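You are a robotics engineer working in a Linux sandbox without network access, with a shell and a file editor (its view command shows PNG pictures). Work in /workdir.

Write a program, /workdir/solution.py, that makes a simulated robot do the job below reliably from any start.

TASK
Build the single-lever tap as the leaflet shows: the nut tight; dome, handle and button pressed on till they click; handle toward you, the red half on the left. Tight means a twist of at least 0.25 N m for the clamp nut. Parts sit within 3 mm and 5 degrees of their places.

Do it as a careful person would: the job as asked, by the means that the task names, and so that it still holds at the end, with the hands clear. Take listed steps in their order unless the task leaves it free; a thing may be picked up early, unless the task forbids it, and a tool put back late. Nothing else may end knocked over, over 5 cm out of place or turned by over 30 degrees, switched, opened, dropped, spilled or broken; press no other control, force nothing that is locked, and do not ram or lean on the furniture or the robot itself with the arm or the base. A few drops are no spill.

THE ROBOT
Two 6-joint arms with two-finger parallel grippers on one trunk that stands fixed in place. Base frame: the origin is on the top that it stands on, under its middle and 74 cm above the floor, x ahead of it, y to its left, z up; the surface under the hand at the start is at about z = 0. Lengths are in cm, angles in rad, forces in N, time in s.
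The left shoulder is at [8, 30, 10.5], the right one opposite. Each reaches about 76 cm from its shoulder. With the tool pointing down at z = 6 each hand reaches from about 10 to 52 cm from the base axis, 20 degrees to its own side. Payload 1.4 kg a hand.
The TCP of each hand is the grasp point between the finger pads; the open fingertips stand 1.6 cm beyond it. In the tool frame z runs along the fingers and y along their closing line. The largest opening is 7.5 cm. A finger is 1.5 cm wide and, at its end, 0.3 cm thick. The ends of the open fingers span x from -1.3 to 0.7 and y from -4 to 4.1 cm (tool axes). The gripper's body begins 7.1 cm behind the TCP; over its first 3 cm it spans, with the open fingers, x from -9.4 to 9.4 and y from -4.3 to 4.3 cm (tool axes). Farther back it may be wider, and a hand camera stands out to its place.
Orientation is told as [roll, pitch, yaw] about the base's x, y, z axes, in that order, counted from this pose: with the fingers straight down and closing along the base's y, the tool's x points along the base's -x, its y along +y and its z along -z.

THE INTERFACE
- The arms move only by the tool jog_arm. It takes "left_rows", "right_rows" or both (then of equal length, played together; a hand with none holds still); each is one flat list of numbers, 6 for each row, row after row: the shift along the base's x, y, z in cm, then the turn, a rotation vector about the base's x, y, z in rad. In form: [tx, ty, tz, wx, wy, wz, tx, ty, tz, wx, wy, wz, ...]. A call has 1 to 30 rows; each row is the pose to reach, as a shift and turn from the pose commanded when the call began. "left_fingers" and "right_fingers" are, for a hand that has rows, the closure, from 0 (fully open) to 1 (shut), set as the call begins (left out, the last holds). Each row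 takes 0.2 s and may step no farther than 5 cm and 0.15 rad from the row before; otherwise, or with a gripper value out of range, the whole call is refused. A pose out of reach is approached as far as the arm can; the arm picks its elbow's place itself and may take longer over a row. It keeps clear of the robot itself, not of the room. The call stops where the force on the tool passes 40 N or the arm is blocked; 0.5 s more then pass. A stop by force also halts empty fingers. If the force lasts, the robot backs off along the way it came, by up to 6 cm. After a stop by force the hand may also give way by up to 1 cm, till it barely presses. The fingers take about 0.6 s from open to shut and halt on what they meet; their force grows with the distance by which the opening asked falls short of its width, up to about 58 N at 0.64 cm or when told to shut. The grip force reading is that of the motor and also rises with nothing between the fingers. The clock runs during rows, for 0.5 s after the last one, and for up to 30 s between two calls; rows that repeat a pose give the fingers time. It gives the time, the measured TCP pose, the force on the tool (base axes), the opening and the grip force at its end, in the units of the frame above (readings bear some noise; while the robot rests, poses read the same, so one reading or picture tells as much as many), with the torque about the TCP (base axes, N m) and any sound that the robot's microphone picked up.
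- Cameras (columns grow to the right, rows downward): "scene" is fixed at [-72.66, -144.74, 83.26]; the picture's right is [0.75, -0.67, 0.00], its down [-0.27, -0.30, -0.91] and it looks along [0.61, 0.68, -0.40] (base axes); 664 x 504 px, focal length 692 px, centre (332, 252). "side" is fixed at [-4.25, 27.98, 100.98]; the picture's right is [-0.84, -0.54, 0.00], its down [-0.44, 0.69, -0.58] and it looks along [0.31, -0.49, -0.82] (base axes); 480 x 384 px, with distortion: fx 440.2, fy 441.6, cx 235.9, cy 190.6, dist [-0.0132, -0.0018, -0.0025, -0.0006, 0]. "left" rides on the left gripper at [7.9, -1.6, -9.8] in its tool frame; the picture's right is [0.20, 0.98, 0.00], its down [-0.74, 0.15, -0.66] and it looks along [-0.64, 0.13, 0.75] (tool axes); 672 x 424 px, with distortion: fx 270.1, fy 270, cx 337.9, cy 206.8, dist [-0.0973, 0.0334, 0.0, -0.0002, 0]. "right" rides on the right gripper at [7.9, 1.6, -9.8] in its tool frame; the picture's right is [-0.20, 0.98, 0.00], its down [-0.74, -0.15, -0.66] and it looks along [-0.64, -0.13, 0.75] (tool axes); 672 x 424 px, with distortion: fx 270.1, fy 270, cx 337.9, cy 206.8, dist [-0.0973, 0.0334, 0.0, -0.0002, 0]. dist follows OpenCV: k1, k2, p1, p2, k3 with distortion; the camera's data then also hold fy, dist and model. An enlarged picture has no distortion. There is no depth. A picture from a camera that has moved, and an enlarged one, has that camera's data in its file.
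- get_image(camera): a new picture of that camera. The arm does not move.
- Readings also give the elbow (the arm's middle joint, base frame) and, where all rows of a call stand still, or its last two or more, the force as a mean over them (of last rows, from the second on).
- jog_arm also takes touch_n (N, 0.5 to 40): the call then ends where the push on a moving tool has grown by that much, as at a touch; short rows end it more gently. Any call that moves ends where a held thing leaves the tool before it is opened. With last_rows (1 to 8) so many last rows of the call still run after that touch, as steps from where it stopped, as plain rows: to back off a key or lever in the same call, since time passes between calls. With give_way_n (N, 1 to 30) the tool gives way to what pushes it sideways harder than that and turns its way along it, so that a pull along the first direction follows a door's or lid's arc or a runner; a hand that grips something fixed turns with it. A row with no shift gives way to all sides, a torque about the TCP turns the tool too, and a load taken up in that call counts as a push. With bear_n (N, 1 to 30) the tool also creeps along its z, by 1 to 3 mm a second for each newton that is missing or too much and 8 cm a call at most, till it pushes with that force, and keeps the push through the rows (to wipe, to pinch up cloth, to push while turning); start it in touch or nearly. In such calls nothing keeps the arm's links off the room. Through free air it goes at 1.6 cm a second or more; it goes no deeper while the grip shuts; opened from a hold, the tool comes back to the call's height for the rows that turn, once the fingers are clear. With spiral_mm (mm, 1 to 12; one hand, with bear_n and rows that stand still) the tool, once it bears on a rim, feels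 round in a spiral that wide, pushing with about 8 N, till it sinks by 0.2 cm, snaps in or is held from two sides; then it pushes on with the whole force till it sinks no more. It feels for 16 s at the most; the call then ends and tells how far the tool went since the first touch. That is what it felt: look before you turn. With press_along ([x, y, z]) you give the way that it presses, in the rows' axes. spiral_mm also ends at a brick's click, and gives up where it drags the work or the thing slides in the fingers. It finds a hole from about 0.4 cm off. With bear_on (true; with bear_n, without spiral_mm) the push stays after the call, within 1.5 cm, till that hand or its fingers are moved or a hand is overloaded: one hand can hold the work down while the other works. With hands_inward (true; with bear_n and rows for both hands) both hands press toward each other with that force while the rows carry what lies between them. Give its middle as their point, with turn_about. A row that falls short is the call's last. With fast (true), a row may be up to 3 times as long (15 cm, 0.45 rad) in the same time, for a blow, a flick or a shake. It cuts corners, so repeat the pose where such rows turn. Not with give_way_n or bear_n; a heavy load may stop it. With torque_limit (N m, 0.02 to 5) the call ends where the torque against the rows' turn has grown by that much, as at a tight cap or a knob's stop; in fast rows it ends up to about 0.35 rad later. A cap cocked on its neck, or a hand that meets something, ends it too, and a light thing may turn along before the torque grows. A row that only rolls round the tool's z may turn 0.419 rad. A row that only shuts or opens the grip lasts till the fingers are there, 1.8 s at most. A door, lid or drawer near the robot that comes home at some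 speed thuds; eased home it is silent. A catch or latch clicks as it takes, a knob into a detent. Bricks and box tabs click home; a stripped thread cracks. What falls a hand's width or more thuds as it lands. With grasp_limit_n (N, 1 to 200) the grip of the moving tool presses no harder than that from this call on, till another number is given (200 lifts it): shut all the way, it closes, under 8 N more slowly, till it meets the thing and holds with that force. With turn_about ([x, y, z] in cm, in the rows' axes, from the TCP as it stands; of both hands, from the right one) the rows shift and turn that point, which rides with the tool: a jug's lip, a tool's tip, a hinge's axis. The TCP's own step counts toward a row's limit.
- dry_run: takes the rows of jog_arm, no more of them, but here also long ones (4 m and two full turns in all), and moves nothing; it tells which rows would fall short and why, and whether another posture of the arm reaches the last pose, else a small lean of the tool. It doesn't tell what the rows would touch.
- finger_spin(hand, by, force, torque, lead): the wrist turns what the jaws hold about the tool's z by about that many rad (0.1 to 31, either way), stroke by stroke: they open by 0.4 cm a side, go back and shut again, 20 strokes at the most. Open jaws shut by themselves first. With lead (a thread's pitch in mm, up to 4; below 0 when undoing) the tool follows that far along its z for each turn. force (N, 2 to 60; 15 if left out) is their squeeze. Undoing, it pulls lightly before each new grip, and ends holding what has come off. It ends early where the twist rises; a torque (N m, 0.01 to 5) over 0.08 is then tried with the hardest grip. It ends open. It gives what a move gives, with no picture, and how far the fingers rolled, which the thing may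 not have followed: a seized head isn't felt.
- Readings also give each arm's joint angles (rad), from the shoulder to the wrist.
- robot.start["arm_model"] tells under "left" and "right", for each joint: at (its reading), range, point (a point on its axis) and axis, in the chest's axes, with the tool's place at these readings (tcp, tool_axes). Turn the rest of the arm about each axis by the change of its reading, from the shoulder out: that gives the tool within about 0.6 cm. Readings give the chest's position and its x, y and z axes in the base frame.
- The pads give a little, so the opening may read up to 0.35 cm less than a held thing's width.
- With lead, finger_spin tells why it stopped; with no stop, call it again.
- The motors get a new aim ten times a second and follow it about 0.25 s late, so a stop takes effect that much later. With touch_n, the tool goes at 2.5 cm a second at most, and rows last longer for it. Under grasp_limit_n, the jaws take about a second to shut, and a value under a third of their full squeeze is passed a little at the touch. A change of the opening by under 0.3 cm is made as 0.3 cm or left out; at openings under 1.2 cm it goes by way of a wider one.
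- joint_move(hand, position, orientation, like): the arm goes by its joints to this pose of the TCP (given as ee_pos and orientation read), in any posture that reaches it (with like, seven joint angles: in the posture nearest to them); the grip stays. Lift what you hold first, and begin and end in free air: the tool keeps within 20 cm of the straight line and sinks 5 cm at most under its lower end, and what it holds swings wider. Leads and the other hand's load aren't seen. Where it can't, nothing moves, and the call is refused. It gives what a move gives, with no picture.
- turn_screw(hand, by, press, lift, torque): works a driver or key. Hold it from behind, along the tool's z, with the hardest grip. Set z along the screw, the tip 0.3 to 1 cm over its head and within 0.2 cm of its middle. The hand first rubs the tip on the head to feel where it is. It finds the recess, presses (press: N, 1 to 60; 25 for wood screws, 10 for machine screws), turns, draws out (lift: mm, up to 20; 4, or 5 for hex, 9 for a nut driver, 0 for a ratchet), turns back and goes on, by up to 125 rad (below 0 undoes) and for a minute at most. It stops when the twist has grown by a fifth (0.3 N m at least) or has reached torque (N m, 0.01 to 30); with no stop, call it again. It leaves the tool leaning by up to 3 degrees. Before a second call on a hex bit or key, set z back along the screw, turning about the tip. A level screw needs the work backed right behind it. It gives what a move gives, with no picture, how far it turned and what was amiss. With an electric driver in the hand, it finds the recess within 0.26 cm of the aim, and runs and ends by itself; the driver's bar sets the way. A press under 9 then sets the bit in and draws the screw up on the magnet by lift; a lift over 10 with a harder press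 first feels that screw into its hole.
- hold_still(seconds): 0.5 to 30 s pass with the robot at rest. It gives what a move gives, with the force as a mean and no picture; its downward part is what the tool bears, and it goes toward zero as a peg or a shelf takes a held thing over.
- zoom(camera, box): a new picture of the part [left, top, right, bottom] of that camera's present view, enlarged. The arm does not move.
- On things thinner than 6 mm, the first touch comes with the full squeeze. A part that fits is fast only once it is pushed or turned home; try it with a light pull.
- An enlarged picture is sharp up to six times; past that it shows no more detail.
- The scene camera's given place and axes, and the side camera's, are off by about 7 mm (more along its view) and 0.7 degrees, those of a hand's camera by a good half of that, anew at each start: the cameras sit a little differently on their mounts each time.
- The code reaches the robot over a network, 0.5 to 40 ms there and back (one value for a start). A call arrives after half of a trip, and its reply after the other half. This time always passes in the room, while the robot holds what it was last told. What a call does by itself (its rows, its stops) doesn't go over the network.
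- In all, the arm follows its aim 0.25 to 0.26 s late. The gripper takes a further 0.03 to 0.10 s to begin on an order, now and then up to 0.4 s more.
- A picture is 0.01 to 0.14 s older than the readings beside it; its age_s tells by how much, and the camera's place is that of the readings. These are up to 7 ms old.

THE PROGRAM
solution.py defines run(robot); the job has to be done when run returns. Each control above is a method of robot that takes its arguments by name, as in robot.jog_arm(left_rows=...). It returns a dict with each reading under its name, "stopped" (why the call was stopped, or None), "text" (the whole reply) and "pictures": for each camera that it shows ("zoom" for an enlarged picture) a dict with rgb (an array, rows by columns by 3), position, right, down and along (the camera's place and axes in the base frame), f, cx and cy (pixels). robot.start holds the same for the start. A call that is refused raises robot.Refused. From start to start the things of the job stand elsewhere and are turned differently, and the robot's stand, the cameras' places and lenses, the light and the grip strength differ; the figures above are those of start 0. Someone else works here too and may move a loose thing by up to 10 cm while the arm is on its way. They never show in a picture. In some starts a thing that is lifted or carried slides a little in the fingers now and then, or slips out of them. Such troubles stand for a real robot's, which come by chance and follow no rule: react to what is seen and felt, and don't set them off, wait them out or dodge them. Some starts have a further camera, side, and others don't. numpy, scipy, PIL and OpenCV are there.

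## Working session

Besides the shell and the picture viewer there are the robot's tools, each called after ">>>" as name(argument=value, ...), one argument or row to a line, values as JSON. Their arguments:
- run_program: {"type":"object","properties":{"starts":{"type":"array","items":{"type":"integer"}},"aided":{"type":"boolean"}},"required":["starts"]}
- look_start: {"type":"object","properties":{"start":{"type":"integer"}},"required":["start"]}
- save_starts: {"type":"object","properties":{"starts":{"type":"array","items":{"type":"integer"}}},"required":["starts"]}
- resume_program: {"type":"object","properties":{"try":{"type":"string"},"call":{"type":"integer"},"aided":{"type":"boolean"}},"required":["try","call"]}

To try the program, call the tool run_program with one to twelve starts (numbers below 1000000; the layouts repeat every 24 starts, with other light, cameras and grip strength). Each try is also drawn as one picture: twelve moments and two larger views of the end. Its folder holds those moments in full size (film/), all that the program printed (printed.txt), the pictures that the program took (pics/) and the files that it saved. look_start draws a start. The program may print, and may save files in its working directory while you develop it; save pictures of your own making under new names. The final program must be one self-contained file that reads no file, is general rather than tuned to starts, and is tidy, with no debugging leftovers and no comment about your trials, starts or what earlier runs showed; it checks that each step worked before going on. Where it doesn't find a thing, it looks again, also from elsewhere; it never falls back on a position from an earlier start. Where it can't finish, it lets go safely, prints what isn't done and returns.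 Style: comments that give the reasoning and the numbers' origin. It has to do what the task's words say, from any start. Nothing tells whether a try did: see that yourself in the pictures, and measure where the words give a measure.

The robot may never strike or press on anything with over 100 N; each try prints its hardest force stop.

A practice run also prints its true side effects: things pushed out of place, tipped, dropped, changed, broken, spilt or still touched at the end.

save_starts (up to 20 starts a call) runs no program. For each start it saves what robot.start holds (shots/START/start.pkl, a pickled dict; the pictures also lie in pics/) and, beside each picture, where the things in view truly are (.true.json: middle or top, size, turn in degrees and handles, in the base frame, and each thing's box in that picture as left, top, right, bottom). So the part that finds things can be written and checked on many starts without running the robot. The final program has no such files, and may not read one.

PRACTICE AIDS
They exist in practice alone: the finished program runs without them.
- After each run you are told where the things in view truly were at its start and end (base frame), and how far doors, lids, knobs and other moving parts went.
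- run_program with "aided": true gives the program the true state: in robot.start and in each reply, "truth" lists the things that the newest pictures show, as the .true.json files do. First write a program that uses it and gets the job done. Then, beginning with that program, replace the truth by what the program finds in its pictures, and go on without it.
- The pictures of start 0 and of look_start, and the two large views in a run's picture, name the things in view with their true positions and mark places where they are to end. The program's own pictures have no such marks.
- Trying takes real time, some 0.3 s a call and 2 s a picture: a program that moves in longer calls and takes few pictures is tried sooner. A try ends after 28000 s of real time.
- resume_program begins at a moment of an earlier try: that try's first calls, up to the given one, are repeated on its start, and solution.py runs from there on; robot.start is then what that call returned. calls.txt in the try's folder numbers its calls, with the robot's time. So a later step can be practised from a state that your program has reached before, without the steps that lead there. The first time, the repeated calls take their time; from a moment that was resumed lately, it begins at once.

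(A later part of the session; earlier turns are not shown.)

```bash
cd /workdir; cat src/j_survey.py
```

```text
# ------------------------------------------------------------- looking around
# Large things first: once they are explained, their pieces can't pass for small ones.
STAGES = [("tap",), ("peg board", "ribbed board"), ("spout",), ("glide ring",),
          ("base ring", "nut", "dome", "handle", "cartridge", "button")]


def freedom_of(kind, shift=1.5):
    """How far a thing may be from its guessed rest; the spout may lie on other things."""
    if kind == "spout":
        return spread((shift, shift, 0.6), 0.08, 0.12)
    return spread((shift, shift, 0.03), 0.004, 0.15)


def rated(sight, kind, fit, share=0.75):
    """Gives a fit its quality: mainly from its edges, less for wrong colours or if less than `share` of it shows."""
    # Wood before wood and chrome that mirrors the table leave some edges faint even in a right fit.
    edges = fit.score / {"ribbed board": 0.85, "dome": 0.92, "spout": 0.92}.get(kind, 1) * min(fit.count / 40, 1)
    fit.kind, fit.colour = kind, sight.agreement(kind, fit.T)
    colours = ramp(fit.colour, 0.35, 0.5) * (0.8 + 0.2 * ramp(fit.colour, 0.5, 0.8))
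    # A small part's outline can also be laid onto the edges of a known thing, such as a ring's on the tube.
    colours *= ramp(sight.unexplained(kind, fit.T), 0.02, 0.1)
    fit.quality = edges * min(fit.share / share, 1) * colours - 0.004 * fit.surprise
    if norm(fit.T[:3, 3] - sight.view.eye) > 65:
        # From so far a tube or a rib is a few pixels, and a nearer look may overrule this one.
        fit.quality = min(fit.quality, Thing.SURE - 0.03)
    return fit


def variants(kind, T, freedom):
    """Poses near T from which a fit would not get to each other by itself."""
    if kind == "tap":
        return [T @ flat_pose(0, 0, 0, a) for a in np.arange(12) * math.pi / 12]
    if kind == "spout":
        # The tube is striped by what it mirrors, so its turn is tried in steps of 0.5 cm at the nose.
        slopes = np.arange(-2, 3) * 0.05 if freedom[3, 3] > 0.05 ** 2 else [0]
        return [nudged(T, np.r_[0, 0, 0, slope * unit(np.cross(UP, T[:3, 0])) + turn * UP])
                for slope in slopes for turn in np.arange(-4, 5) * 0.03]
    return [T]


def offers(cell, arm, sight, kind, rests, bar):
    """The two best fits of a kind in a whole picture that pass the bar, or three where two are to be found."""
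    fits = [rated(sight, kind, refine([sight.view], shape_of(kind, 24), T, cell.doubt(arm, T, freedom_of(kind)),
                                      (10, 7, 5, 3, 2)))
            for rest in range(rests) for T in sight.candidates(kind, rest, 3)]
    fits = [fit for fit in fits if fit.quality * ramp(fit.colour, 0.1, 0.7) > min(bar, 0.3 if kind == "tap" else 1)]
    return sorted(fits, key=lambda fit: -fit.quality * fit.colour)[:2 + (kind == "glide ring")]


def colour_match(view, maps, shape, T):
    """The sum of the evidence (-1 to 1) at the shown points of a shape's painted faces, and their number."""
    P, face = shape.surface_points(shape.radius / 22)
    A = inv(view.T) @ T
    C, material = apply(A, P), shape.material[face]
    shown = shape.facing(inv(A)[:3, 3])[face] & np.isin(material, (BRASS, WOOD, BLUE, RED, YELLOW))
    shown &= view.inside(view.pixels(C))
    shown[shown] = ~view.hidden(C[shown], [(shape, A), *view.blockers])
    u, v = np.round(view.pixels(C[shown])).astype(int).T
    # The cartridge's rib is small and all that tells its turn, so it counts threefold.
    return sum((2 * maps[m][v, u] - 1)[material[shown] == m].sum() * (3 if m == YELLOW else 1)
               for m in set(material[shown])), len(u)


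def examine(cell, arm, kind, T, others, freedom):
    """Fits a thing in an enlarged picture. Colours tell how the cartridge and the button are turned.

    The cartridge's stem is square, so with its rib hidden a `rival` turn may fit as well as the one at T.
    """
    shape = shape_of(kind)
    view = arm.look(apply(T, shape.middle), shape.radius + 1.5)
    view.blockers += [(other, inv(view.T) @ B) for other, B in others]
    doubt = cell.doubt(arm, T, freedom)
    fit = search(view, shape, variants(kind, T, freedom), doubt, keep=3)
    if fit.score < 0.55:
        # Seen at a slant, a thing that lies a little nearer or farther has another outline.
        away = unit((T[:3, 3] - view.eye) * (1, 1, 0))
        fit = fit.or_better(search(view, shape, [shifted(T, d * away) for d in (-2, -1, 1, 2)], doubt))
        T = T if kind == "spout" else fit.prior
    fits = [fit]
    if kind in ("cartridge", "button"):
        maps, turns = colour_maps(view), [flat_pose(0, 0, 0, a) for a in np.arange(36) * math.pi / 18]
        match = np.array([total - count for total, count in
                          (colour_match(view, maps, shape_of(kind, 24), fit.T @ turn) for turn in turns)])
        likely = [turns[k] for k in np.argsort(-match)[:16] if match[k] >= match.max() - 12]
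        fits = [refine([view], shape, fit.T @ turn, cell.doubt(arm, T @ turn, freedom), (10, 7, 5, 3, 2),
                       prior=T @ turn) for turn in likely]
    fit = max(fits, key=lambda f: f.score - 0.08 * (norm(gap(f.T, T)[3:]) > 0.6))
    fit.rival = any(f.score > fit.score - 0.08 and norm(gap(f.T, fit.T)[3:]) > 0.6 for f in fits)
    fit.view = view
    return fit


def blur(cell, arm, T):
    """By how many cm the arm's errors may misplace a thing at T beside the tap: twice their deviation."""
    return 2 * math.sqrt(cell.doubt(arm, T, 0, cell.tap_found).diagonal()[:3].max())


def read_leaflet(cell, arm, sight):
    """The leaflet stands behind the tap and faces whoever works here: that gives the tap's front.
    The wall is behind the leaflet, and the tap's board is clamped square to it."""
    leaflet, view, shape = cell.leaflet, sight.view, shape_of("leaflet", 24)
    if not leaflet.sure or blur(cell, arm, leaflet.T) < leaflet.blur - 0.3:
        planes = [cell.tap @ flat_pose(0, 0, 0, side + turn) @ pose(p=(-back, 0, 0))
                  for side in (0, math.pi)[:2 - leaflet.sure] for turn in np.arange(-4, 5) * 0.05
                  for back in np.arange(8, 44, 1.5)]
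        match = match_print(view, planes)
        standing, freedom = at_rest("leaflet", match.T), freedom_of("leaflet", 3)
        fit = refine([view], shape, match.T, cell.doubt(arm, standing, freedom), (8, 6, 4, 3, 2), prior=standing)
        # The print alone matches by 0.5 to 0.9, anything else by less than 0.45 and without the edges.
        if match.score + 0.2 * fit.score > 0.58 + 0.2 * leaflet.sure:
            leaflet.T = at_rest("leaflet", cell.learn(arm, view, fit, freedom) if fit.score > 0.7 else fit.T)
            leaflet.quality, leaflet.blur = 1.0, blur(cell, arm, leaflet.T) + 2 * (1 - fit.score)
            cell.calibration.x[-1] += math.pi * (cell.tap[:3, 0] @ leaflet.T[:3, 0] < 0)
            # Its stand is 19.3 cm deep; cable ducts stand out from the wall some 3 cm farther.
            rear = apply(inv(cell.tap) @ leaflet.T, [(-19.3, -21, 0), (-19.3, 21, 0)])[:, 0].min()
            cell.walls = [cuboid((rear - 100, -200, -10), (rear + 3, 200, 200), cell.tap)]
    if leaflet.sure:
        sight.explain(shape, leaflet.T)


def check_known(cell, arm, sight):
    """Explains the things that are where they were; one whose place is bare counts as lost."""
    view = sight.view
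    if cell.tap_found:
        shape, others = cell.tap_shapes()
        fit = search(view, shape, [cell.tap], cell.doubt(arm, cell.tap, CLAMPED, True), others)
        total, count = colour_match(view, colour_maps(view), shape, fit.T)
        if fit.score > 0.6 and fit.count > 80 and fit.surprise < 30 and total > 0.3 * count > 25:
            cell.learn(arm, view, fit, CLAMPED, True)
        for body in [(shape, cell.tap), *others]:
            sight.explain(*body)
        read_leaflet(cell, arm, sight)
    for thing in sorted(cell.loose(cell.leaflet), key=lambda t: -shape_of(t.kind, 24).radius):
        shape = shape_of(thing.kind, 24)
        middle = apply(inv(view.T) @ thing.T, shape.middle)
        if not thing.sure or not view.inside(view.pixels(middle), -view.f * shape.radius / max(middle[2], 5)):
            continue
        doubt = cell.doubt(arm, thing.T, freedom_of(thing.kind, max(thing.blur, 0.6)))
        # A corner is enough to tell how near a known board is to its neighbours.
        enough = 0.75 if thing.kind in PARTS else 0.15
        fit = rated(sight, thing.kind, search(view, shape, [thing.T], doubt, keep=1), enough)
        now = blur(cell, arm, thing.T)
        if fit.quality > 0.5:
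            sight.explain(shape, fit.T)
            if fit.quality > Thing.SURE and now < thing.blur + 0.2 and norm(middle) < 25 + 4 * shape.radius:
                thing.T, thing.blur = at_rest(thing.kind, fit.T), now
        elif norm(middle) < 45 and now < 2 and sight.agreement(thing.kind, thing.T) < 0.3:
            thing.quality = 0.0
        else:
            sight.explain(shape, thing.T)


def scan(cell, arm, bar=0.42):
    """Takes a picture where the arm stands, and places all that it shows of the missing things.

    Whatever passes the `bar` in the whole picture is examined in an enlarged one.
    """
    sight = Sight(arm.look())
    check_known(cell, arm, sight)
    for stage in STAGES:
        missing = [thing for thing in cell.things if not thing.sure and thing.kind in stage]
        rests = {thing.kind: (UNLIKE if cell.disturbed else USUAL)[thing.kind] for thing in missing}
        if stage == ("tap",) and not cell.tap_found:
            rests = {"tap": 1}
        before, others = sight.view.T, sight.explained()
        fits = [rated(sight, kind, examine(cell, arm, kind, at_rest(kind, offer.T), others, freedom_of(kind)))
                for kind in rests for offer in offers(cell, arm, sight, kind, rests[kind], bar)]
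        for fit in sorted(fits, key=lambda fit: -fit.quality):
            T = sight.view.T @ inv(before) @ fit.T
            same = [t for t in cell.loose() if t.kind == fit.kind and norm(gap(t.T, T)[:3]) < 3.5]
            thing = min((t for t in same or missing if t in missing and t.kind == fit.kind),
                        key=lambda t: t.quality, default=None)
            sure = fit.quality >= Thing.SURE
            if thing is None:
                wanted = fit.kind == "tap" and sure and not cell.tap_found
            else:
                # A doubtful find counts only if the thing would lie so, and no close look has spoken against it.
                likely = thing.tumbled or rest_of(fit.kind, T) < USUAL[fit.kind]
                refuted = any(norm(T[:3, 3] - place) < 4 for place in thing.refuted)
                wanted = sure or fit.quality >= Thing.FOUND and likely and not refuted
            if not wanted or sight.agreement(fit.kind, T) < 0.8 * fit.colour:
                continue
            if sure and sight.view.T is before and stage in STAGES[:2]:
                T = cell.learn(arm, fit.view, fit, freedom_of(fit.kind))
                sight.view.T = fit.view.T
            if thing is None:
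                cell.calibration.set_tap(arm, T)
                cell.tap_found = True
            else:
                missing.remove(thing)
                if fit.quality > thing.quality:
                    thing.T, thing.quality, thing.blur = at_rest(fit.kind, T), fit.quality, blur(cell, arm, T)
            sight.explain(shape_of(fit.kind, 24), T)
            if thing is None:
                read_leaflet(cell, arm, sight)
    return sight.view


def stance(arm, heading, out, height, lean):
    q = arm.kin.inverse(tool_pose((arm.kin.base[0] + out, arm.kin.base[1], height), 0, lean))[0]
    return np.r_[heading, q[1:]]


def outlooks(cell, arm, centre):
    """Postures to look from. Till the wall is known the arm stays drawn in and turns only inward."""
    headings = np.arange(-2.1 if cell.walls else 0, 2.5, 0.3)
    qs = [stance(arm, h, *s) for h in headings for s in ((17, 21.5, 0.33), (16, 16.8, 0.05))]
    if cell.walls:
        bearing = math.atan2(*(centre[:2] - arm.kin.base)[::-1])
        for turn, back in itertools.product((-1.2, -0.6, 0, 0.6, 1.2), (0, 10, 20)):
            place = flat_pose(*centre[:2], 20, bearing + turn) @ pose(p=(-back, 0, 0))
            q, margin = arm.reach(tool_pose(place[:3, 3], bearing + turn, 0.1))
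            qs += [q] * int(margin > 0.05)
    qs = np.array(qs)
    return qs[room(arm, qs, hand_balls(0), cell.space(arm)) > 2.5]


def shown_by(arm, q, spots, space):
    """How well the camera shows each spot from a posture, 0 to 1.

    The shut fingers hide a wedge, and what stands in the space hides what lies behind it.
    """
    camera = arm.true_pose(q) @ arm.mount
    C = apply(inv(camera), spots)
    x, y = (C[:, :2] / np.maximum(C[:, 2:], 1)).T
    shown = (np.abs(x) < 1.1) & (np.abs(y) < 0.66) & (np.abs(x) > 0.08 + 0.6 * (y + 0.05)) | (
        (np.abs(x) < 0.5) & (y > -0.66) & (y < -0.25))
    sight_lines = spots[shown, None] + unit(camera[:3, 3] - spots[shown])[:, None] * np.arange(3, 19, 3)[:, None]
    shown[shown] = space.distance(sight_lines).min(1) > 1
    return shown * ramp(np.linalg.norm(C, axis=1), 85, 30)


def survey(cell, wanted, tries):
    """Looks from wherever most of the unseen table shows, till the wanted things are found."""
    spots = np.stack(np.meshgrid(np.arange(-18, 90, 4.0), np.arange(-90, 91, 4.0), [1.0]), -1).reshape(-1, 3)
    unseen, used = np.ones(len(spots)), []
    for count in range(tries):
        # What lies partly under something else never scores well, so the bars sink as the search goes on.
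        missing = [thing for thing in wanted if thing.quality < max(0.64 - 0.02 * max(count - 2, 0), Thing.FOUND)]
        if cell.tap_found and not missing:
            break
        gone = [thing.T[:3, 3] for thing in missing if thing.T is not None]
        # The parts lie round the tap; a moved or dropped one lies near where it was.
        centre, reach = (gone[0], 12) if gone else (cell.tap[:3, 3], 28) if cell.tap_found else ((35, 0, 0), 50)
        worth = unseen / (1 + (np.linalg.norm(spots - centre, axis=1) / (reach + 3 * count)) ** 4)
        worth *= Space(cell.walls).distance(spots) > 0 if cell.walls else 1
        space = cell.space(but=missing[0] if gone else None)
        choices = [((worth * shown_by(arm, q, spots, space)).sum() / (1 + 0.2 * norm(q - arm.read_angles())), arm, q)
                   for arm in cell.arms if arm.held is None for q in outlooks(cell, arm, centre)
                   if not any(arm is a and norm(q - p) < 0.1 for a, p in used)]
        if not choices:
            break
        _, arm, q = max(choices, key=lambda choice: choice[0])
        used.append((arm, q))
        try:
            travel(arm, q, opening=0)
        except Setback:
            continue
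        cell.disturbed |= count >= 8
        view = scan(cell, arm, max(0.42 - 0.03 * count, 0.24))
        C = apply(inv(view.T), spots)
        C[:, 2] = np.maximum(C[:, 2], 1)
        unseen *= 1 - 0.8 * shown_by(arm, q, spots, space) * ~view.hidden(C, view.blockers)


def wake_up(cell):
    """Draws both hands up and in without turning the arms, which is safe whatever stands about."""
    for arm in cell.arms:
        if arm.fit_mount(cell.robot.start["pictures"][arm.name]) < 0.6:
            arm.fit_mount(cell.call("get_image", camera=arm.name)["pictures"][arm.name])
        up = arm.kin.inverse(shifted(arm.read_pose(), (-1.5, 0, 4)))[0]
        arm.run(path_through(arm, [arm.aim, up, tucked(arm, up[0])], 3.2)[0], opening=0)
    for arm in cell.arms:
        scan(cell, arm)
```

```bash
cd /workdir; python tools/ov.py 038 3 1.0 64:133 64:134 64:136 64:139 64:140 64:142; sed -n 1,109p src/c_parts.py
```

```text
# ---------------------------------------------------------------- the things
# All sizes are measured from enlarged pictures of the parts. Each part has its origin in the
# middle of its underside, z up, and x toward the front of the finished tap.
BOARD_TOP, BODY_TOP, BODY_FLOOR = 1.8, 10.3, 8.0
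# The tube's straight part is cut into lengths, so that those before a lens show while the rest lies behind it.
SPOUT_PATH = [(2.3, 2.24), (3.0, 2.24), *np.linspace((3.81, 2.25), (15.06, 7.76), 7), (15.47, 7.87), (15.9, 7.85),
              (16.29, 7.68), (16.6, 7.38), (16.79, 7.01), (17.27, 5.64)]
LEVER = pose(rot([0, -0.252, 0]), (0, 0, 0.957))
# These stand far out from their axis.
LEVERED = ("spout", "handle")
# The leaflet is an A3 sheet that leans back on a stand.
SHEET = pose(rot([0, -0.47, 0]), (0, 0, 0.1))


def shoulder(r, z, width, height, n):
    return [(r - width + width * math.cos(a), z - height + height * math.sin(a))
            for a in np.linspace(0, math.pi / 2, n)]


def pieces_of(kind, n):
    """The pieces of one thing, with n sides to a circle."""
    if kind == "base ring":
        return [washer(2.15, 2.9, 1.1, 0.085, 0.055, CHROME, n)]
    if kind == "glide ring":
        return [washer(2.15, 2.765, 0.41, 0.08, 0.05, WHITE, n)]
    if kind == "spout":
        return [washer(2.15, 2.75, 4.755, 0.12, 0.05, CHROME, n), pipe(SPOUT_PATH, 1.055, CHROME, n // 2)]
    if kind == "cartridge":
        return [lathe([(0, 0), (1.74, 0), (1.74, 3.4), (1.2, 3.4), (1.2, 4.6), (0, 4.6)],
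                      [BLUE, BLUE, BLUE, WHITE, WHITE], n),
                block((-0.45, -0.45, 4.4), (0.45, 0.45, 6.0), WHITE, 0.05),
                block((1.6, -0.25, 0.2), (2.01, 0.25, 3.27), YELLOW)]
    if kind == "nut":
        return [lathe([(2.1, 0), (2.4, 0), (2.4, 2.545), (2.345, 2.6), (1.295, 2.6), (1.295, 2.2),
                       (2.1, 2.2), (2.1, 0)], BRASS, n)]
    if kind == "dome":
        return [lathe([(2.45, 0), (2.75, 0)] + shoulder(2.75, 3.63, 0.78, 0.78, 5)
                      + [(1.35, 3.63), (1.35, 3.2), (2.45, 2.9), (2.45, 0)], CHROME, n)]
    if kind == "handle":
        return [lathe([(0, 0.135), (2.25, 0.135)] + shoulder(2.25, 1.98, 0.29, 0.29, 4)
                      + [(0.39, 1.98), (0.39, 2.48), (0.29, 2.575), (0, 2.575)], CHROME, n),
                moved(rounded_bar(1.5, 8.69, 0.875, 0.345, CHROME), LEVER)]
    if kind == "button":
        # Seen from the front (+x), the left is -y.
        halves = np.where(np.arange(n) < n // 2, BLUE, RED)
        profile = [(0, 0.85), (0.41, 0.85), (0.41, 0.15), (0.56, 0), (1, 0), (1, 0.9), (0.9, 1), (0, 1)]
        return [lathe(profile, np.tile(halves, (7, 1)), n)]
    if kind == "tap":
        profile = [(0, 1.3), (2.1, 1.3), (2.1, BOARD_TOP), (2.1, 3.9), (2.1, 4.1), (2.1, 7.31), (2.1, 7.51),
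                   (2.1, BODY_TOP - 0.075), (2.025, BODY_TOP), (1.88, BODY_TOP), (1.79, BODY_TOP - 0.09),
                   (1.79, BODY_FLOOR), (0, BODY_FLOOR)]
        return [lathe(profile, [HIDDEN, WOOD, BRASS, BLACK, BRASS, BLACK] + [BRASS] * 5 + [HIDDEN], n),
                block((-5.5, -7, 0), (5.5, 7, BOARD_TOP), WOOD, 0.1)]
    if kind == "peg board":
        return [block((-4, -4.5, 0), (18, 4.5, 1.2), WOOD), lathe([(0, 1), (1.9, 1), (1.9, 5.8), (0, 5.8)], WOOD, n)]
    if kind == "ribbed board":
        return [block((-8.5, -3.5, 0), (8.5, 3.5, 0.8), WOOD)] + [
            block((x - 0.4, -3.3, 0.5), (x + 0.4, 3.3, 1.6), WOOD) for x in (-5.7, -3.3, 3.3, 5.7)]
    if kind == "leaflet":
        frames = [((-0.1, y - 0.03, 1), (0.01, y + 0.03, 27)) for y in range(-20, 21, 10)]
        frames += [((-0.1, -20, z - 0.03), (0.01, 20, z + 0.03)) for z in np.linspace(1, 27, 4)]
        return [moved(block(lo, hi, PAPER), SHEET) for lo, hi in [((-0.3, -21, 0), (0, 21, 29.7)), *frames]]
    raise KeyError(kind)


_shapes = {}


def shape_of(kind, n=48):
    if (kind, n) not in _shapes:
        _shapes[kind, n] = Shape(*pieces_of(kind, n))
    return _shapes[kind, n]


# ------------------------------------------------------------ the robot's bulk
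# A finger's sections from the tip back, in tool axes: z, x from and to, inner and outer face.
# They are fitted to the fingers' outlines in the hand cameras.
FINGER = [(1.6, -0.36, 0.58, 0.02, 0.27), (1.35, -0.62, 0.65, 0.0, 0.3), (0.0, -1.82, 0.65, 0.01, 0.54),
          (-1.2, -2.89, 0.67, 0.08, 0.75), (-2.6, -4.16, 0.7, 0.17, 1.31), (-4.0, -5.42, 0.71, 0.25, 1.89),
          (-5.4, -7.8, 0.6, 0.32, 2.56), (-6.5, -9.4, 0.6, 0.32, 2.6)]
TIP = FINGER[0][0]


def finger(opening, side, grow=0.0, count=len(FINGER)):
    rings = []
    for k, (z, x0, x1, inner, outer) in enumerate(FINGER[:count]):
        y0, y1 = sorted((side * (opening / 2 + inner - grow), side * (opening / 2 + outer + grow)))
        z += grow * (k == 0)
        rings.insert(0, np.array([(x0 - grow, y0, z), (x1 + grow, y0, z), (x1 + grow, y1, z), (x0 - grow, y1, z)]))
    ends = [r.mean(0) + 1e-3 * (r - r.mean(0)) for r in (rings[0], rings[-1])]
    return loft([ends[0]] + rings + [ends[1]], [HIDDEN] + [BLACK] * count)


def rod(a, b, radius, n=8):
    z = unit(np.subtract(b, a))
    x = unit(np.cross(z, [0.3, 0.5, 0.8]))
    length = norm(np.subtract(b, a))
    return moved(lathe([(0, 0), (radius, 0), (radius, length), (0, length)], BLACK, n),
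                 pose(np.stack([x, np.cross(z, x), z], 1), a))


def hand_pieces(opening, grow=0.0):
    return [finger(opening, 1, grow), finger(opening, -1, grow),
            block((-9.4 - grow, -6.2 - grow, -8.0), (1.6 + grow, 6.2 + grow, -6.5), BLACK),
            rod((-4.4, 0, -9), (-4.4, 0, -20), 3.0 + grow)]


# The camera mast between the arms: foot, then the pole that leans back.
MAST = [((0, 0, 0), (0, 0, 9), 4.8), ((0, 0, 9), (-16, 0, 55), 2.2), ((-16, 0, 55), (-14, 0, 80), 2.2)]
```

View /tmp/m.png

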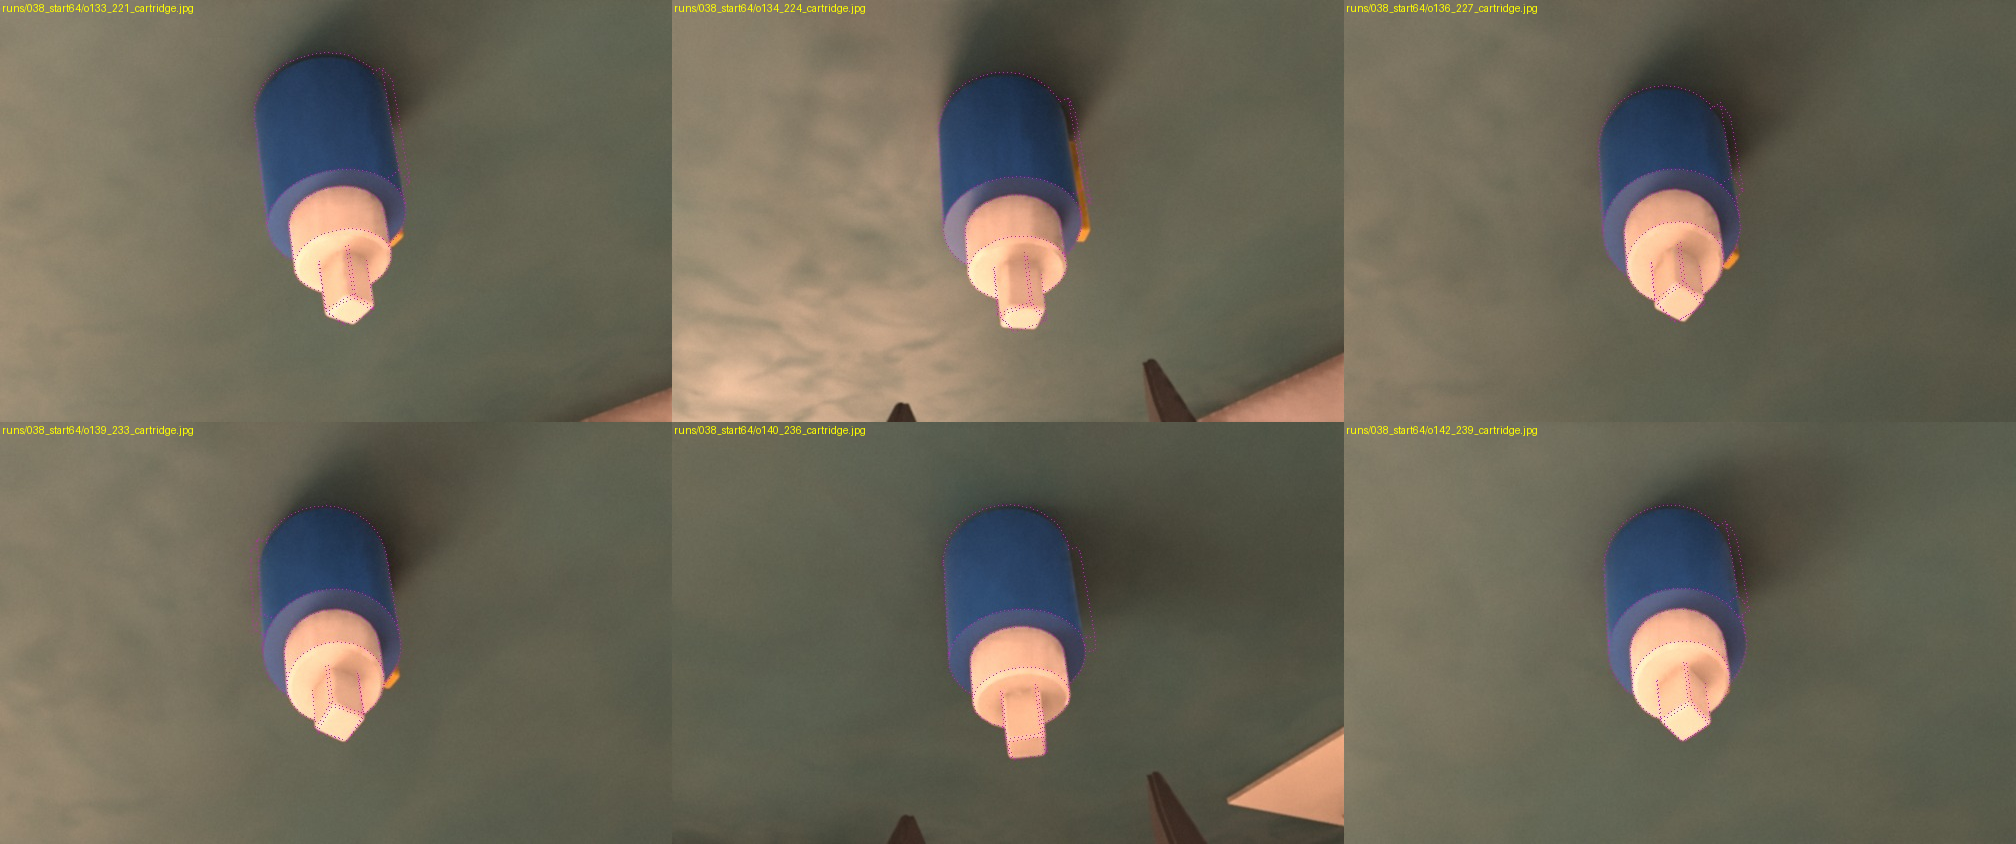

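```bash
cd /workdir; cat src/i_find.py; cat tools/replay.py
```

```text
# -------------------------------------------------------------- finding things
# What things stand on; these two are never explained away.
TABLE, BOARD = PAPER + 1, PAPER + 2


def resting(kind, R):
    """The pose with the axes R that has its lowest point on the table."""
    return pose(R, -(shape_of(kind, 24).vertices @ R[2]).min() * UP)


def rests_of(kind):
    """How a kind may lie, apart from its turn about the upright: as it is laid out, and after a fall."""
    over, side = rot([math.pi, 0, 0]), rot([0, -math.pi / 2, 0])
    if kind == "spout":
        # It sits on its peg, stands on its hub and its nose, lies on either side, or on its back.
        lying = [pose(rot([s * math.pi / 2, 0, 0]) @ rot([0, 0, -0.1 * s]), (0, 0, 2.75)) for s in (1, -1)]
        return ([pose(p=(0, 0, 1.2)), pose(rot([0, 0.35, 0]), (0, 0, 0.94)), *lying],
                [resting(kind, over @ rot([0, 0.23, 0]))])
    if kind == "glide ring":
        return [pose(p=(0, 0, 1.6))], [np.eye(4)]
    if kind == "handle":
        # The lever's end props it up, on its side or on its pin; there it may tip onto its rim.
        fallen = [rot([s * math.pi / 2, 0, 0]) @ rot([0, 0, -0.17 * s]) for s in (1, -1)]
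        fallen += [over @ rot([roll, 0, 0]) @ rot([0, 0.095, 0]) for roll in (0, 0.27, -0.27)]
    else:
        fallen = [over] * (kind in LIDS) + [side @ rot([0, 0, k * math.pi / 4]) for k in (0, 2, 6, 4, 1, 3, 5, 7)]
    return [np.eye(4)], [resting(kind, R) for R in fallen if kind in PARTS]


# These have nearly the same outline when they are upside down.
LIDS = ("nut", "dome", "button")
RESTS = {kind: sum(rests_of(kind), []) for kind in SOLIDS}
USUAL = {kind: len(rests_of(kind)[0]) for kind in SOLIDS}
# How many of the rests look different from afar; a round part's roll shows only by the button's colours.
UNLIKE = {kind: len(RESTS[kind]) for kind in SOLIDS}
UNLIKE |= {"base ring": 2, "cartridge": 2, "nut": 3, "dome": 3, "button": 6}
# The rests in which a part may be put down on the bare table.
SET_DOWN = {kind: [np.eye(4)] for kind in PARTS} | {"spout": RESTS["spout"][1:4]}
ROUND = ("base ring", "glide ring", "nut", "dome")
# Things that look the same after half a turn.
TWOFOLD = ("tap", "ribbed board")


def rest_of(kind, T):
    return int(np.argmin([norm((T - rest)[2] * (1, 1, 1, 0.2)) for rest in RESTS[kind]]))


def levelled(kind, T):
    """The pose without the height and tilt that a fit's errors gave it."""
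    rest, middle = RESTS[kind][rest_of(kind, T)], shape_of(kind, 24).middle
    level = flat_pose(0, 0, 0, yaw_of(T @ inv(rest))) @ rest
    return shifted(level, (apply(T, middle) - apply(level, middle)) * (1, 1, 0))


def at_rest(kind, T):
    """The spout may lie on other things, so its height and tilt are kept."""
    return T if kind == "spout" else levelled(kind, T)


def ramp(x, none, full):
    return np.clip((x - none) / (full - none), 0, 1)


def colour_maps(view):
    """For each material how much each pixel looks like it, 0 to 1.

    The measures are log(red/green) and log(blue/green); the limits lie between the clusters that
    the materials form in them. The teal table serves as the reference for cast and brightness.
    """
    red, green, blue = np.log(view.smooth + 8).transpose(2, 0, 1)
    u, v = red - green, blue - green
    teal = (u < -0.2) & (np.abs(v - 0.04) < 0.15)
    cast, level = (np.median(v[teal]) - 0.04, np.median(green[teal])) if teal.sum() > 500 else (0, 4.7)
    u, v, light = u + cast, v - cast, green - level
    yellow = -v - 1.7 * u
    maps = {TABLE: ramp(u, -0.07, -0.15) * ramp(np.abs(v - 0.04), 0.2, 0.12),
            BLUE: ramp(v, 0.18, 0.3), RED: ramp(u + np.minimum(v, 0), 0.15, 0.3),
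            BRASS: ramp(yellow, 0.06, 0.18) * ramp(v, -0.12, -0.22),
            WOOD: ramp(v, -0.07, -0.15) * ramp(u, 0, 0.05) * ramp(yellow, 0.25, 0.12)}
    coloured = np.maximum.reduce([maps[m] for m in (BLUE, RED, BRASS, WOOD)])
    maps[CHROME] = (1 - maps[TABLE]) * (1 - 0.8 * coloured)
    maps[WHITE] = (1 - maps[TABLE]) * (1 - coloured) * ramp(light, 0.1, 0.45)
    maps[YELLOW], maps[BOARD] = np.maximum(maps[BRASS], maps[WOOD]), maps[WOOD]
    return maps


def silhouette(view, bodies, grow):
    """The pixels that (shape, pose in the camera's axes) bodies cover, and `grow` more round them."""
    mask = np.zeros(view.rgb.shape[:2], np.uint8)
    for shape, A in bodies:
        corners = apply(A, shape.vertices)[shape.quads]
        for quad in np.round(view.pixels(corners[corners[..., 2].min(1) > 0.5])).astype(np.int32):
            cv2.fillConvexPoly(mask, quad, 1)
    return cv2.dilate(mask, np.ones((2 * grow + 1,) * 2)) > 0


def spread_out(points, count):
    """`count` of the points, each taken as far as may be from those before it."""
    chosen, far = [], np.full(len(points), np.inf)
    for _ in range(count):
        chosen.append(points[far.argmax()])
        far = np.minimum(far, np.linalg.norm(points - chosen[-1], axis=1))
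    return np.array(chosen)


_templates = {}


def template(kind, rest):
    """Groups (material, points): the thing's own materials, then a band of the ground round it.

    A point of the surface lies within the outline from every side, so one template serves all
    views. Of chrome only the top counts, for its sides mirror the table. A point of the band has
    two heights: the thing may hide its foot or its top, but never both.
    """
    if (kind, rest) not in _templates:
        shape, T = shape_of(kind, 24), RESTS[kind][rest]
        P, face = shape.surface_points(math.sqrt(shape.areas.sum() / 3000))
        P, material, up = apply(T, P), shape.material[face], shape.normals[face] @ T[2, :3]
        shown = (up > np.where(np.isin(material, (CHROME, WOOD)), 0.5, -0.5)) & ~np.isin(material, (BLACK, YELLOW))
        tree = cKDTree(P[:, :2])
        # Of a board, only what is clear of the things that stand on it.
        covered = np.array([P[column, 2].max() for column in tree.query_ball_point(P[:, :2], 0.35)]) > P[:, 2] + 0.3
        shown &= ~(covered & (material == WOOD))
        # A lever, a tube or a peg is a group of its own, so that it can't be missing unnoticed.
        key = 2 * material + (face >= shape.main_faces)
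        keys = np.unique(key[shown])
        groups = [(k // 2, spread_out(P[shown & (key == k)], 40 // len(keys))[:, None]) for k in keys]
        band = 0.6 + 0.06 * shape.radius
        x, y = (np.arange(P[:, k].min() - 2 * band, P[:, k].max() + 2 * band, band / 3) for k in (0, 1))
        around = np.stack(np.meshgrid(x, y), -1).reshape(-1, 2)
        around = spread_out(around[np.abs(tree.query(around)[0] - band) < band / 4], 32)
        heights = [P[column, 2] for column in tree.query_ball_point(around, 2 * band)]
        pairs = np.array([[(*p, z.min()), (*p, z.max())] for p, z in zip(around, heights)])
        groups.append((BOARD if (kind, rest) == ("glide ring", 0) else TABLE, pairs))
        _templates[kind, rest] = groups
    return _templates[kind, rest]


def borne_out(groups, evidence_at):
    """For each group of a template how well the evidence bears it out, 0 to 1; what is hidden gives 0.5."""
    means = np.array([sum(functools.reduce(np.maximum, [evidence_at(material, p) for p in pair]) for pair in points)
                      / len(points) for material, points in groups])
    return np.maximum(0.5 + 0.5 * means, 0)


class Sight:
    """What one picture says about the table's top: evidence for each material, from -1 to 1.

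    Pixels that the robot hides, or that a known thing explains, say 0.
    """
    RANGE = 85.0

    def __init__(self, view):
        self.view, maps = view, colour_maps(view)
        free = ~silhouette(view, view.blockers, 3)
        self.evidence = {m: ((2 * p - 1) * free).astype(np.float32) for m, p in maps.items()}
        # Teal things in the room are small beside the table.
        teal = cv2.morphologyEx(((maps[TABLE] > 0.5) & free).astype(np.uint8), cv2.MORPH_OPEN, np.ones((5, 5)))
        _, labels, stats, _ = cv2.connectedComponentsWithStats(teal)
        areas = np.r_[0, stats[1:, cv2.CC_STAT_AREA]]
        v, u = np.nonzero((areas > max(0.1 * areas.max(), 500))[labels][::3, ::3])
        self.table_pixels = 3 * np.stack([u, v], 1).astype(np.int32)
        # Beyond the table's outline the walls look like chrome and the floor like wood.
        over = np.zeros(free.shape, np.uint8)
        if len(u):
            cv2.fillConvexPoly(over, cv2.convexHull(self.table_pixels), 1)
        for m in (CHROME, WHITE, WOOD, RED):
            self.evidence[m] = np.where(over, self.evidence[m], np.minimum(self.evidence[m], 0))

    def table_points(self):
        P = self.view.on_level(self.table_pixels, 0)
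        return P[np.linalg.norm(P - self.view.eye, axis=1) < self.RANGE, :2]

    def explain(self, shape, T):
        """Takes a found thing out of the evidence for its own materials."""
        body, own = (shape, inv(self.view.T) @ T), set(shape.material)
        mask, pale = silhouette(self.view, [body], 2), {CHROME, WHITE}
        for m, evidence in self.evidence.items():
            if m in (TABLE, BOARD):
                evidence[mask] = np.maximum(evidence[mask], 0.3)
            elif m in own or PAPER in own or m in pale and own & pale:
                evidence[mask] = np.minimum(evidence[mask], 0)
        self.view.blockers.append(body)

    def explained(self):
        return [(shape, self.view.T @ A) for shape, A in self.view.blockers[2:]]

    def laid_on(self, kind, T):
        """The template of a thing at T, and a function that gives the evidence at its points."""
        rest = rest_of(kind, T)
        T = T @ inv(RESTS[kind][rest])

        def evidence_at(material, point):
            uv = self.view.project(apply(T, point))
            return self.evidence[material][round(uv[1]), round(uv[0])] if self.view.inside(uv, 0) else 0.0
        return template(kind, rest), evidence_at

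    def agreement(self, kind, T):
        shares = borne_out(*self.laid_on(kind, T))
        return math.sqrt(shares.mean() * shares.min())

    def unexplained(self, kind, T):
        """The share of a thing's surface that shows in its own colour, and that no known thing accounts for."""
        groups, evidence_at = self.laid_on(kind, T)
        return np.mean([evidence_at(material, p) > 0.1 for material, points in groups[:-1] for p, in points])

    def candidates(self, kind, rest, count):
        """The likeliest poses of a kind on the table."""
        view, shape, points = self.view, shape_of(kind, 24), self.table_points()
        if len(points) < 50:
            return []
        step = 0.3 if shape.radius < 2 else 0.5 if shape.radius < 8 else 0.7
        hull = cv2.convexHull(points.astype(np.float32))[:, 0]
        lo, hi = hull.min(0) - 4, hull.max(0) + 4
        nx, ny = ((hi - lo) / step).astype(int)
        pad = int(2.2 * shape.radius / step) + 8
        allowed = cv2.fillConvexPoly(np.zeros((ny, nx), np.uint8), np.round((hull - lo) / step).astype(np.int32), 1)
        allowed = cv2.dilate(allowed, np.ones((int(8 / step),) * 2))
        K = np.array([[view.f, 0, view.centre[0]], [0, view.f, view.centre[1]], [0, 0, 1]])
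        A, levels = inv(view.T), {}

        def from_above(material, cell):
            """For each place on the grid the evidence at a point that lies `cell` steps off it."""
            i, j, h = cell
            if (material, h) not in levels:
                H = K @ np.c_[A[:3, :2] * step, apply(A, np.append(lo - pad * step, h * step))]
                levels[material, h] = cv2.warpPerspective(self.evidence[material], H, (nx + 2 * pad, ny + 2 * pad),
                                                          flags=cv2.INTER_LINEAR | cv2.WARP_INVERSE_MAP)
            return levels[material, h][pad + j:pad + j + ny, pad + i:pad + i + nx]

        turns = 1 if kind in ROUND and abs(RESTS[kind][rest][2, 2]) > 0.5 else 12 if shape.radius < 5 else 48
        yaws = np.arange(turns // (1 + (kind in TWOFOLD))) * 2 * math.pi / turns
        groups = template(kind, rest)
        votes = allowed * np.array([
            borne_out([(m, np.round(points @ rot([0, 0, yaw]).T / step).astype(int).tolist()) for m, points in groups],
                      from_above).prod(0) for yaw in yaws]) ** (1 / len(groups))
        found, apart = [], int(max(2.5, 0.25 * shape.radius) / step)
        for _ in range(count):
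            k, j, i = np.unravel_index(votes.argmax(), votes.shape)
            if votes[k, j, i] < 0.55:
                break
            found.append(flat_pose(*(lo + step * np.array([i, j])), 0, yaws[k]) @ RESTS[kind][rest])
            votes[:, max(j - apart, 0):j + apart + 1, max(i - apart, 0):i + apart + 1] = 0
        return found


# Where the leaflet's title and twelve drawings darken the paper, in squares of 1.5 cm.
PRINT = np.array([[".+#".index(c) for c in row] for row in """
    .+###############+..........
    .++++++++++++++++...........
    ....+.......++.....++....++.
    ....##....++....++.....++...
    ...+##+...##...++#+...+##...
    .######.+###+..+###+..+##+..
    ..+###++++#+++++##+++.+#++..
    .......++++++++++++++...+...
    .......+.....+.....+#.....+.
    ..........+.................
    ...++.....+.....##.....##...
    ...##.....++....+#.....##...
    ...++....+++....+#.....#+...
    .......+.....+..+....++++...
    .......+.....+...#....+##+..
    ...+............+#....####..
    ..........+.....+#+...+##+..
    ...++..........#####........
    ..++#+...+++....+##+........
    """.split()], np.float32)


def match_print(view, planes):
    """Lays a picture onto leaning planes, and slides the leaflet's print over each; gives the best Fit.

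    The print may slide 30 cm sideways, and 4.5 cm up or down to make up for the camera's error of pitch.
    """
    (rows, columns), up, sideways = PRINT.shape, 3, 20
    i, j = np.mgrid[-up:rows + up, -sideways:columns + sideways]
    grid = apply(SHEET, np.stack([0 * i, 1.5 * j - 20.25, 28.95 - 1.5 * i], -1))
    uv = np.concatenate([view.project(apply(T, grid)) for T in planes]).astype(np.float32)
    # Brass, wood and grey all are darkest in blue.
    ink = -np.log(cv2.GaussianBlur(view.smooth[..., 2], (0, 0), 2) + 8)
    free = (~silhouette(view, view.blockers, 5)).astype(np.float32)
    ink, free = (cv2.remap(layer, uv, None, cv2.INTER_NEAREST) for layer in (ink - ink.mean(), free))
    # A normalised correlation over the squares that show.
    n, p, pp, k, kp, kk = (cv2.matchTemplate(free * ink ** a, PRINT ** b, cv2.TM_CCORR)
                           for a, b in ((0, 0), (0, 1), (0, 2), (1, 0), (1, 1), (2, 0)))
    match = (n * kp - k * p) / np.sqrt(np.maximum((n * pp - p * p) * (n * kk - k * k), 1))
    match *= np.sqrt(np.clip(n / (0.4 * PRINT.size), 0, 1)) * (np.arange(len(n)) % len(i) <= 2 * up)[:, None]
    row, column = np.unravel_index(match.argmax(), match.shape)
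    slid = SHEET[:3, :3] @ (0, 1.5 * (column - sideways), 1.5 * (up - row % len(i)))
    return Fit(planes[row // len(i)] @ pose(p=slid), float(match.max()))
"""views of a run with the calibration of a checkpoint"""
import sys; sys.path.insert(0,'/workdir/tools')
from bundle import *
def nominal(arm):
    s=arm.side
    axes = np.array([[0.203 * s, 0.979, 0], [-0.738, 0.153 * s, -0.657], [-0.643, 0.133 * s, 0.754]])
    return pose(Rotation.from_matrix(axes.T).as_matrix(), (7.9, -1.63 * s, -9.77))
def stage(cell,arm,whole,pic,opening=7.5):
    """sets the readings from the whole picture `whole` (same posture) and makes arm.look give `pic`"""
    T=View(load_pic(whole)).T@inv(nominal(arm)); r=dict(cell.readings)
    r[arm.name+'_ee_pos']=T[:3,3]; r[arm.name+'_orientation']=Rotation.from_matrix(T[:3,:3]@TOOL_DOWN.T).as_euler('xyz'); r[arm.name+'_opening']=opening
    cell.readings=r; p=load_pic(pic)
    cell.call=lambda name,**k: dict(pictures={'zoom':p,arm.name:p},text='')
```

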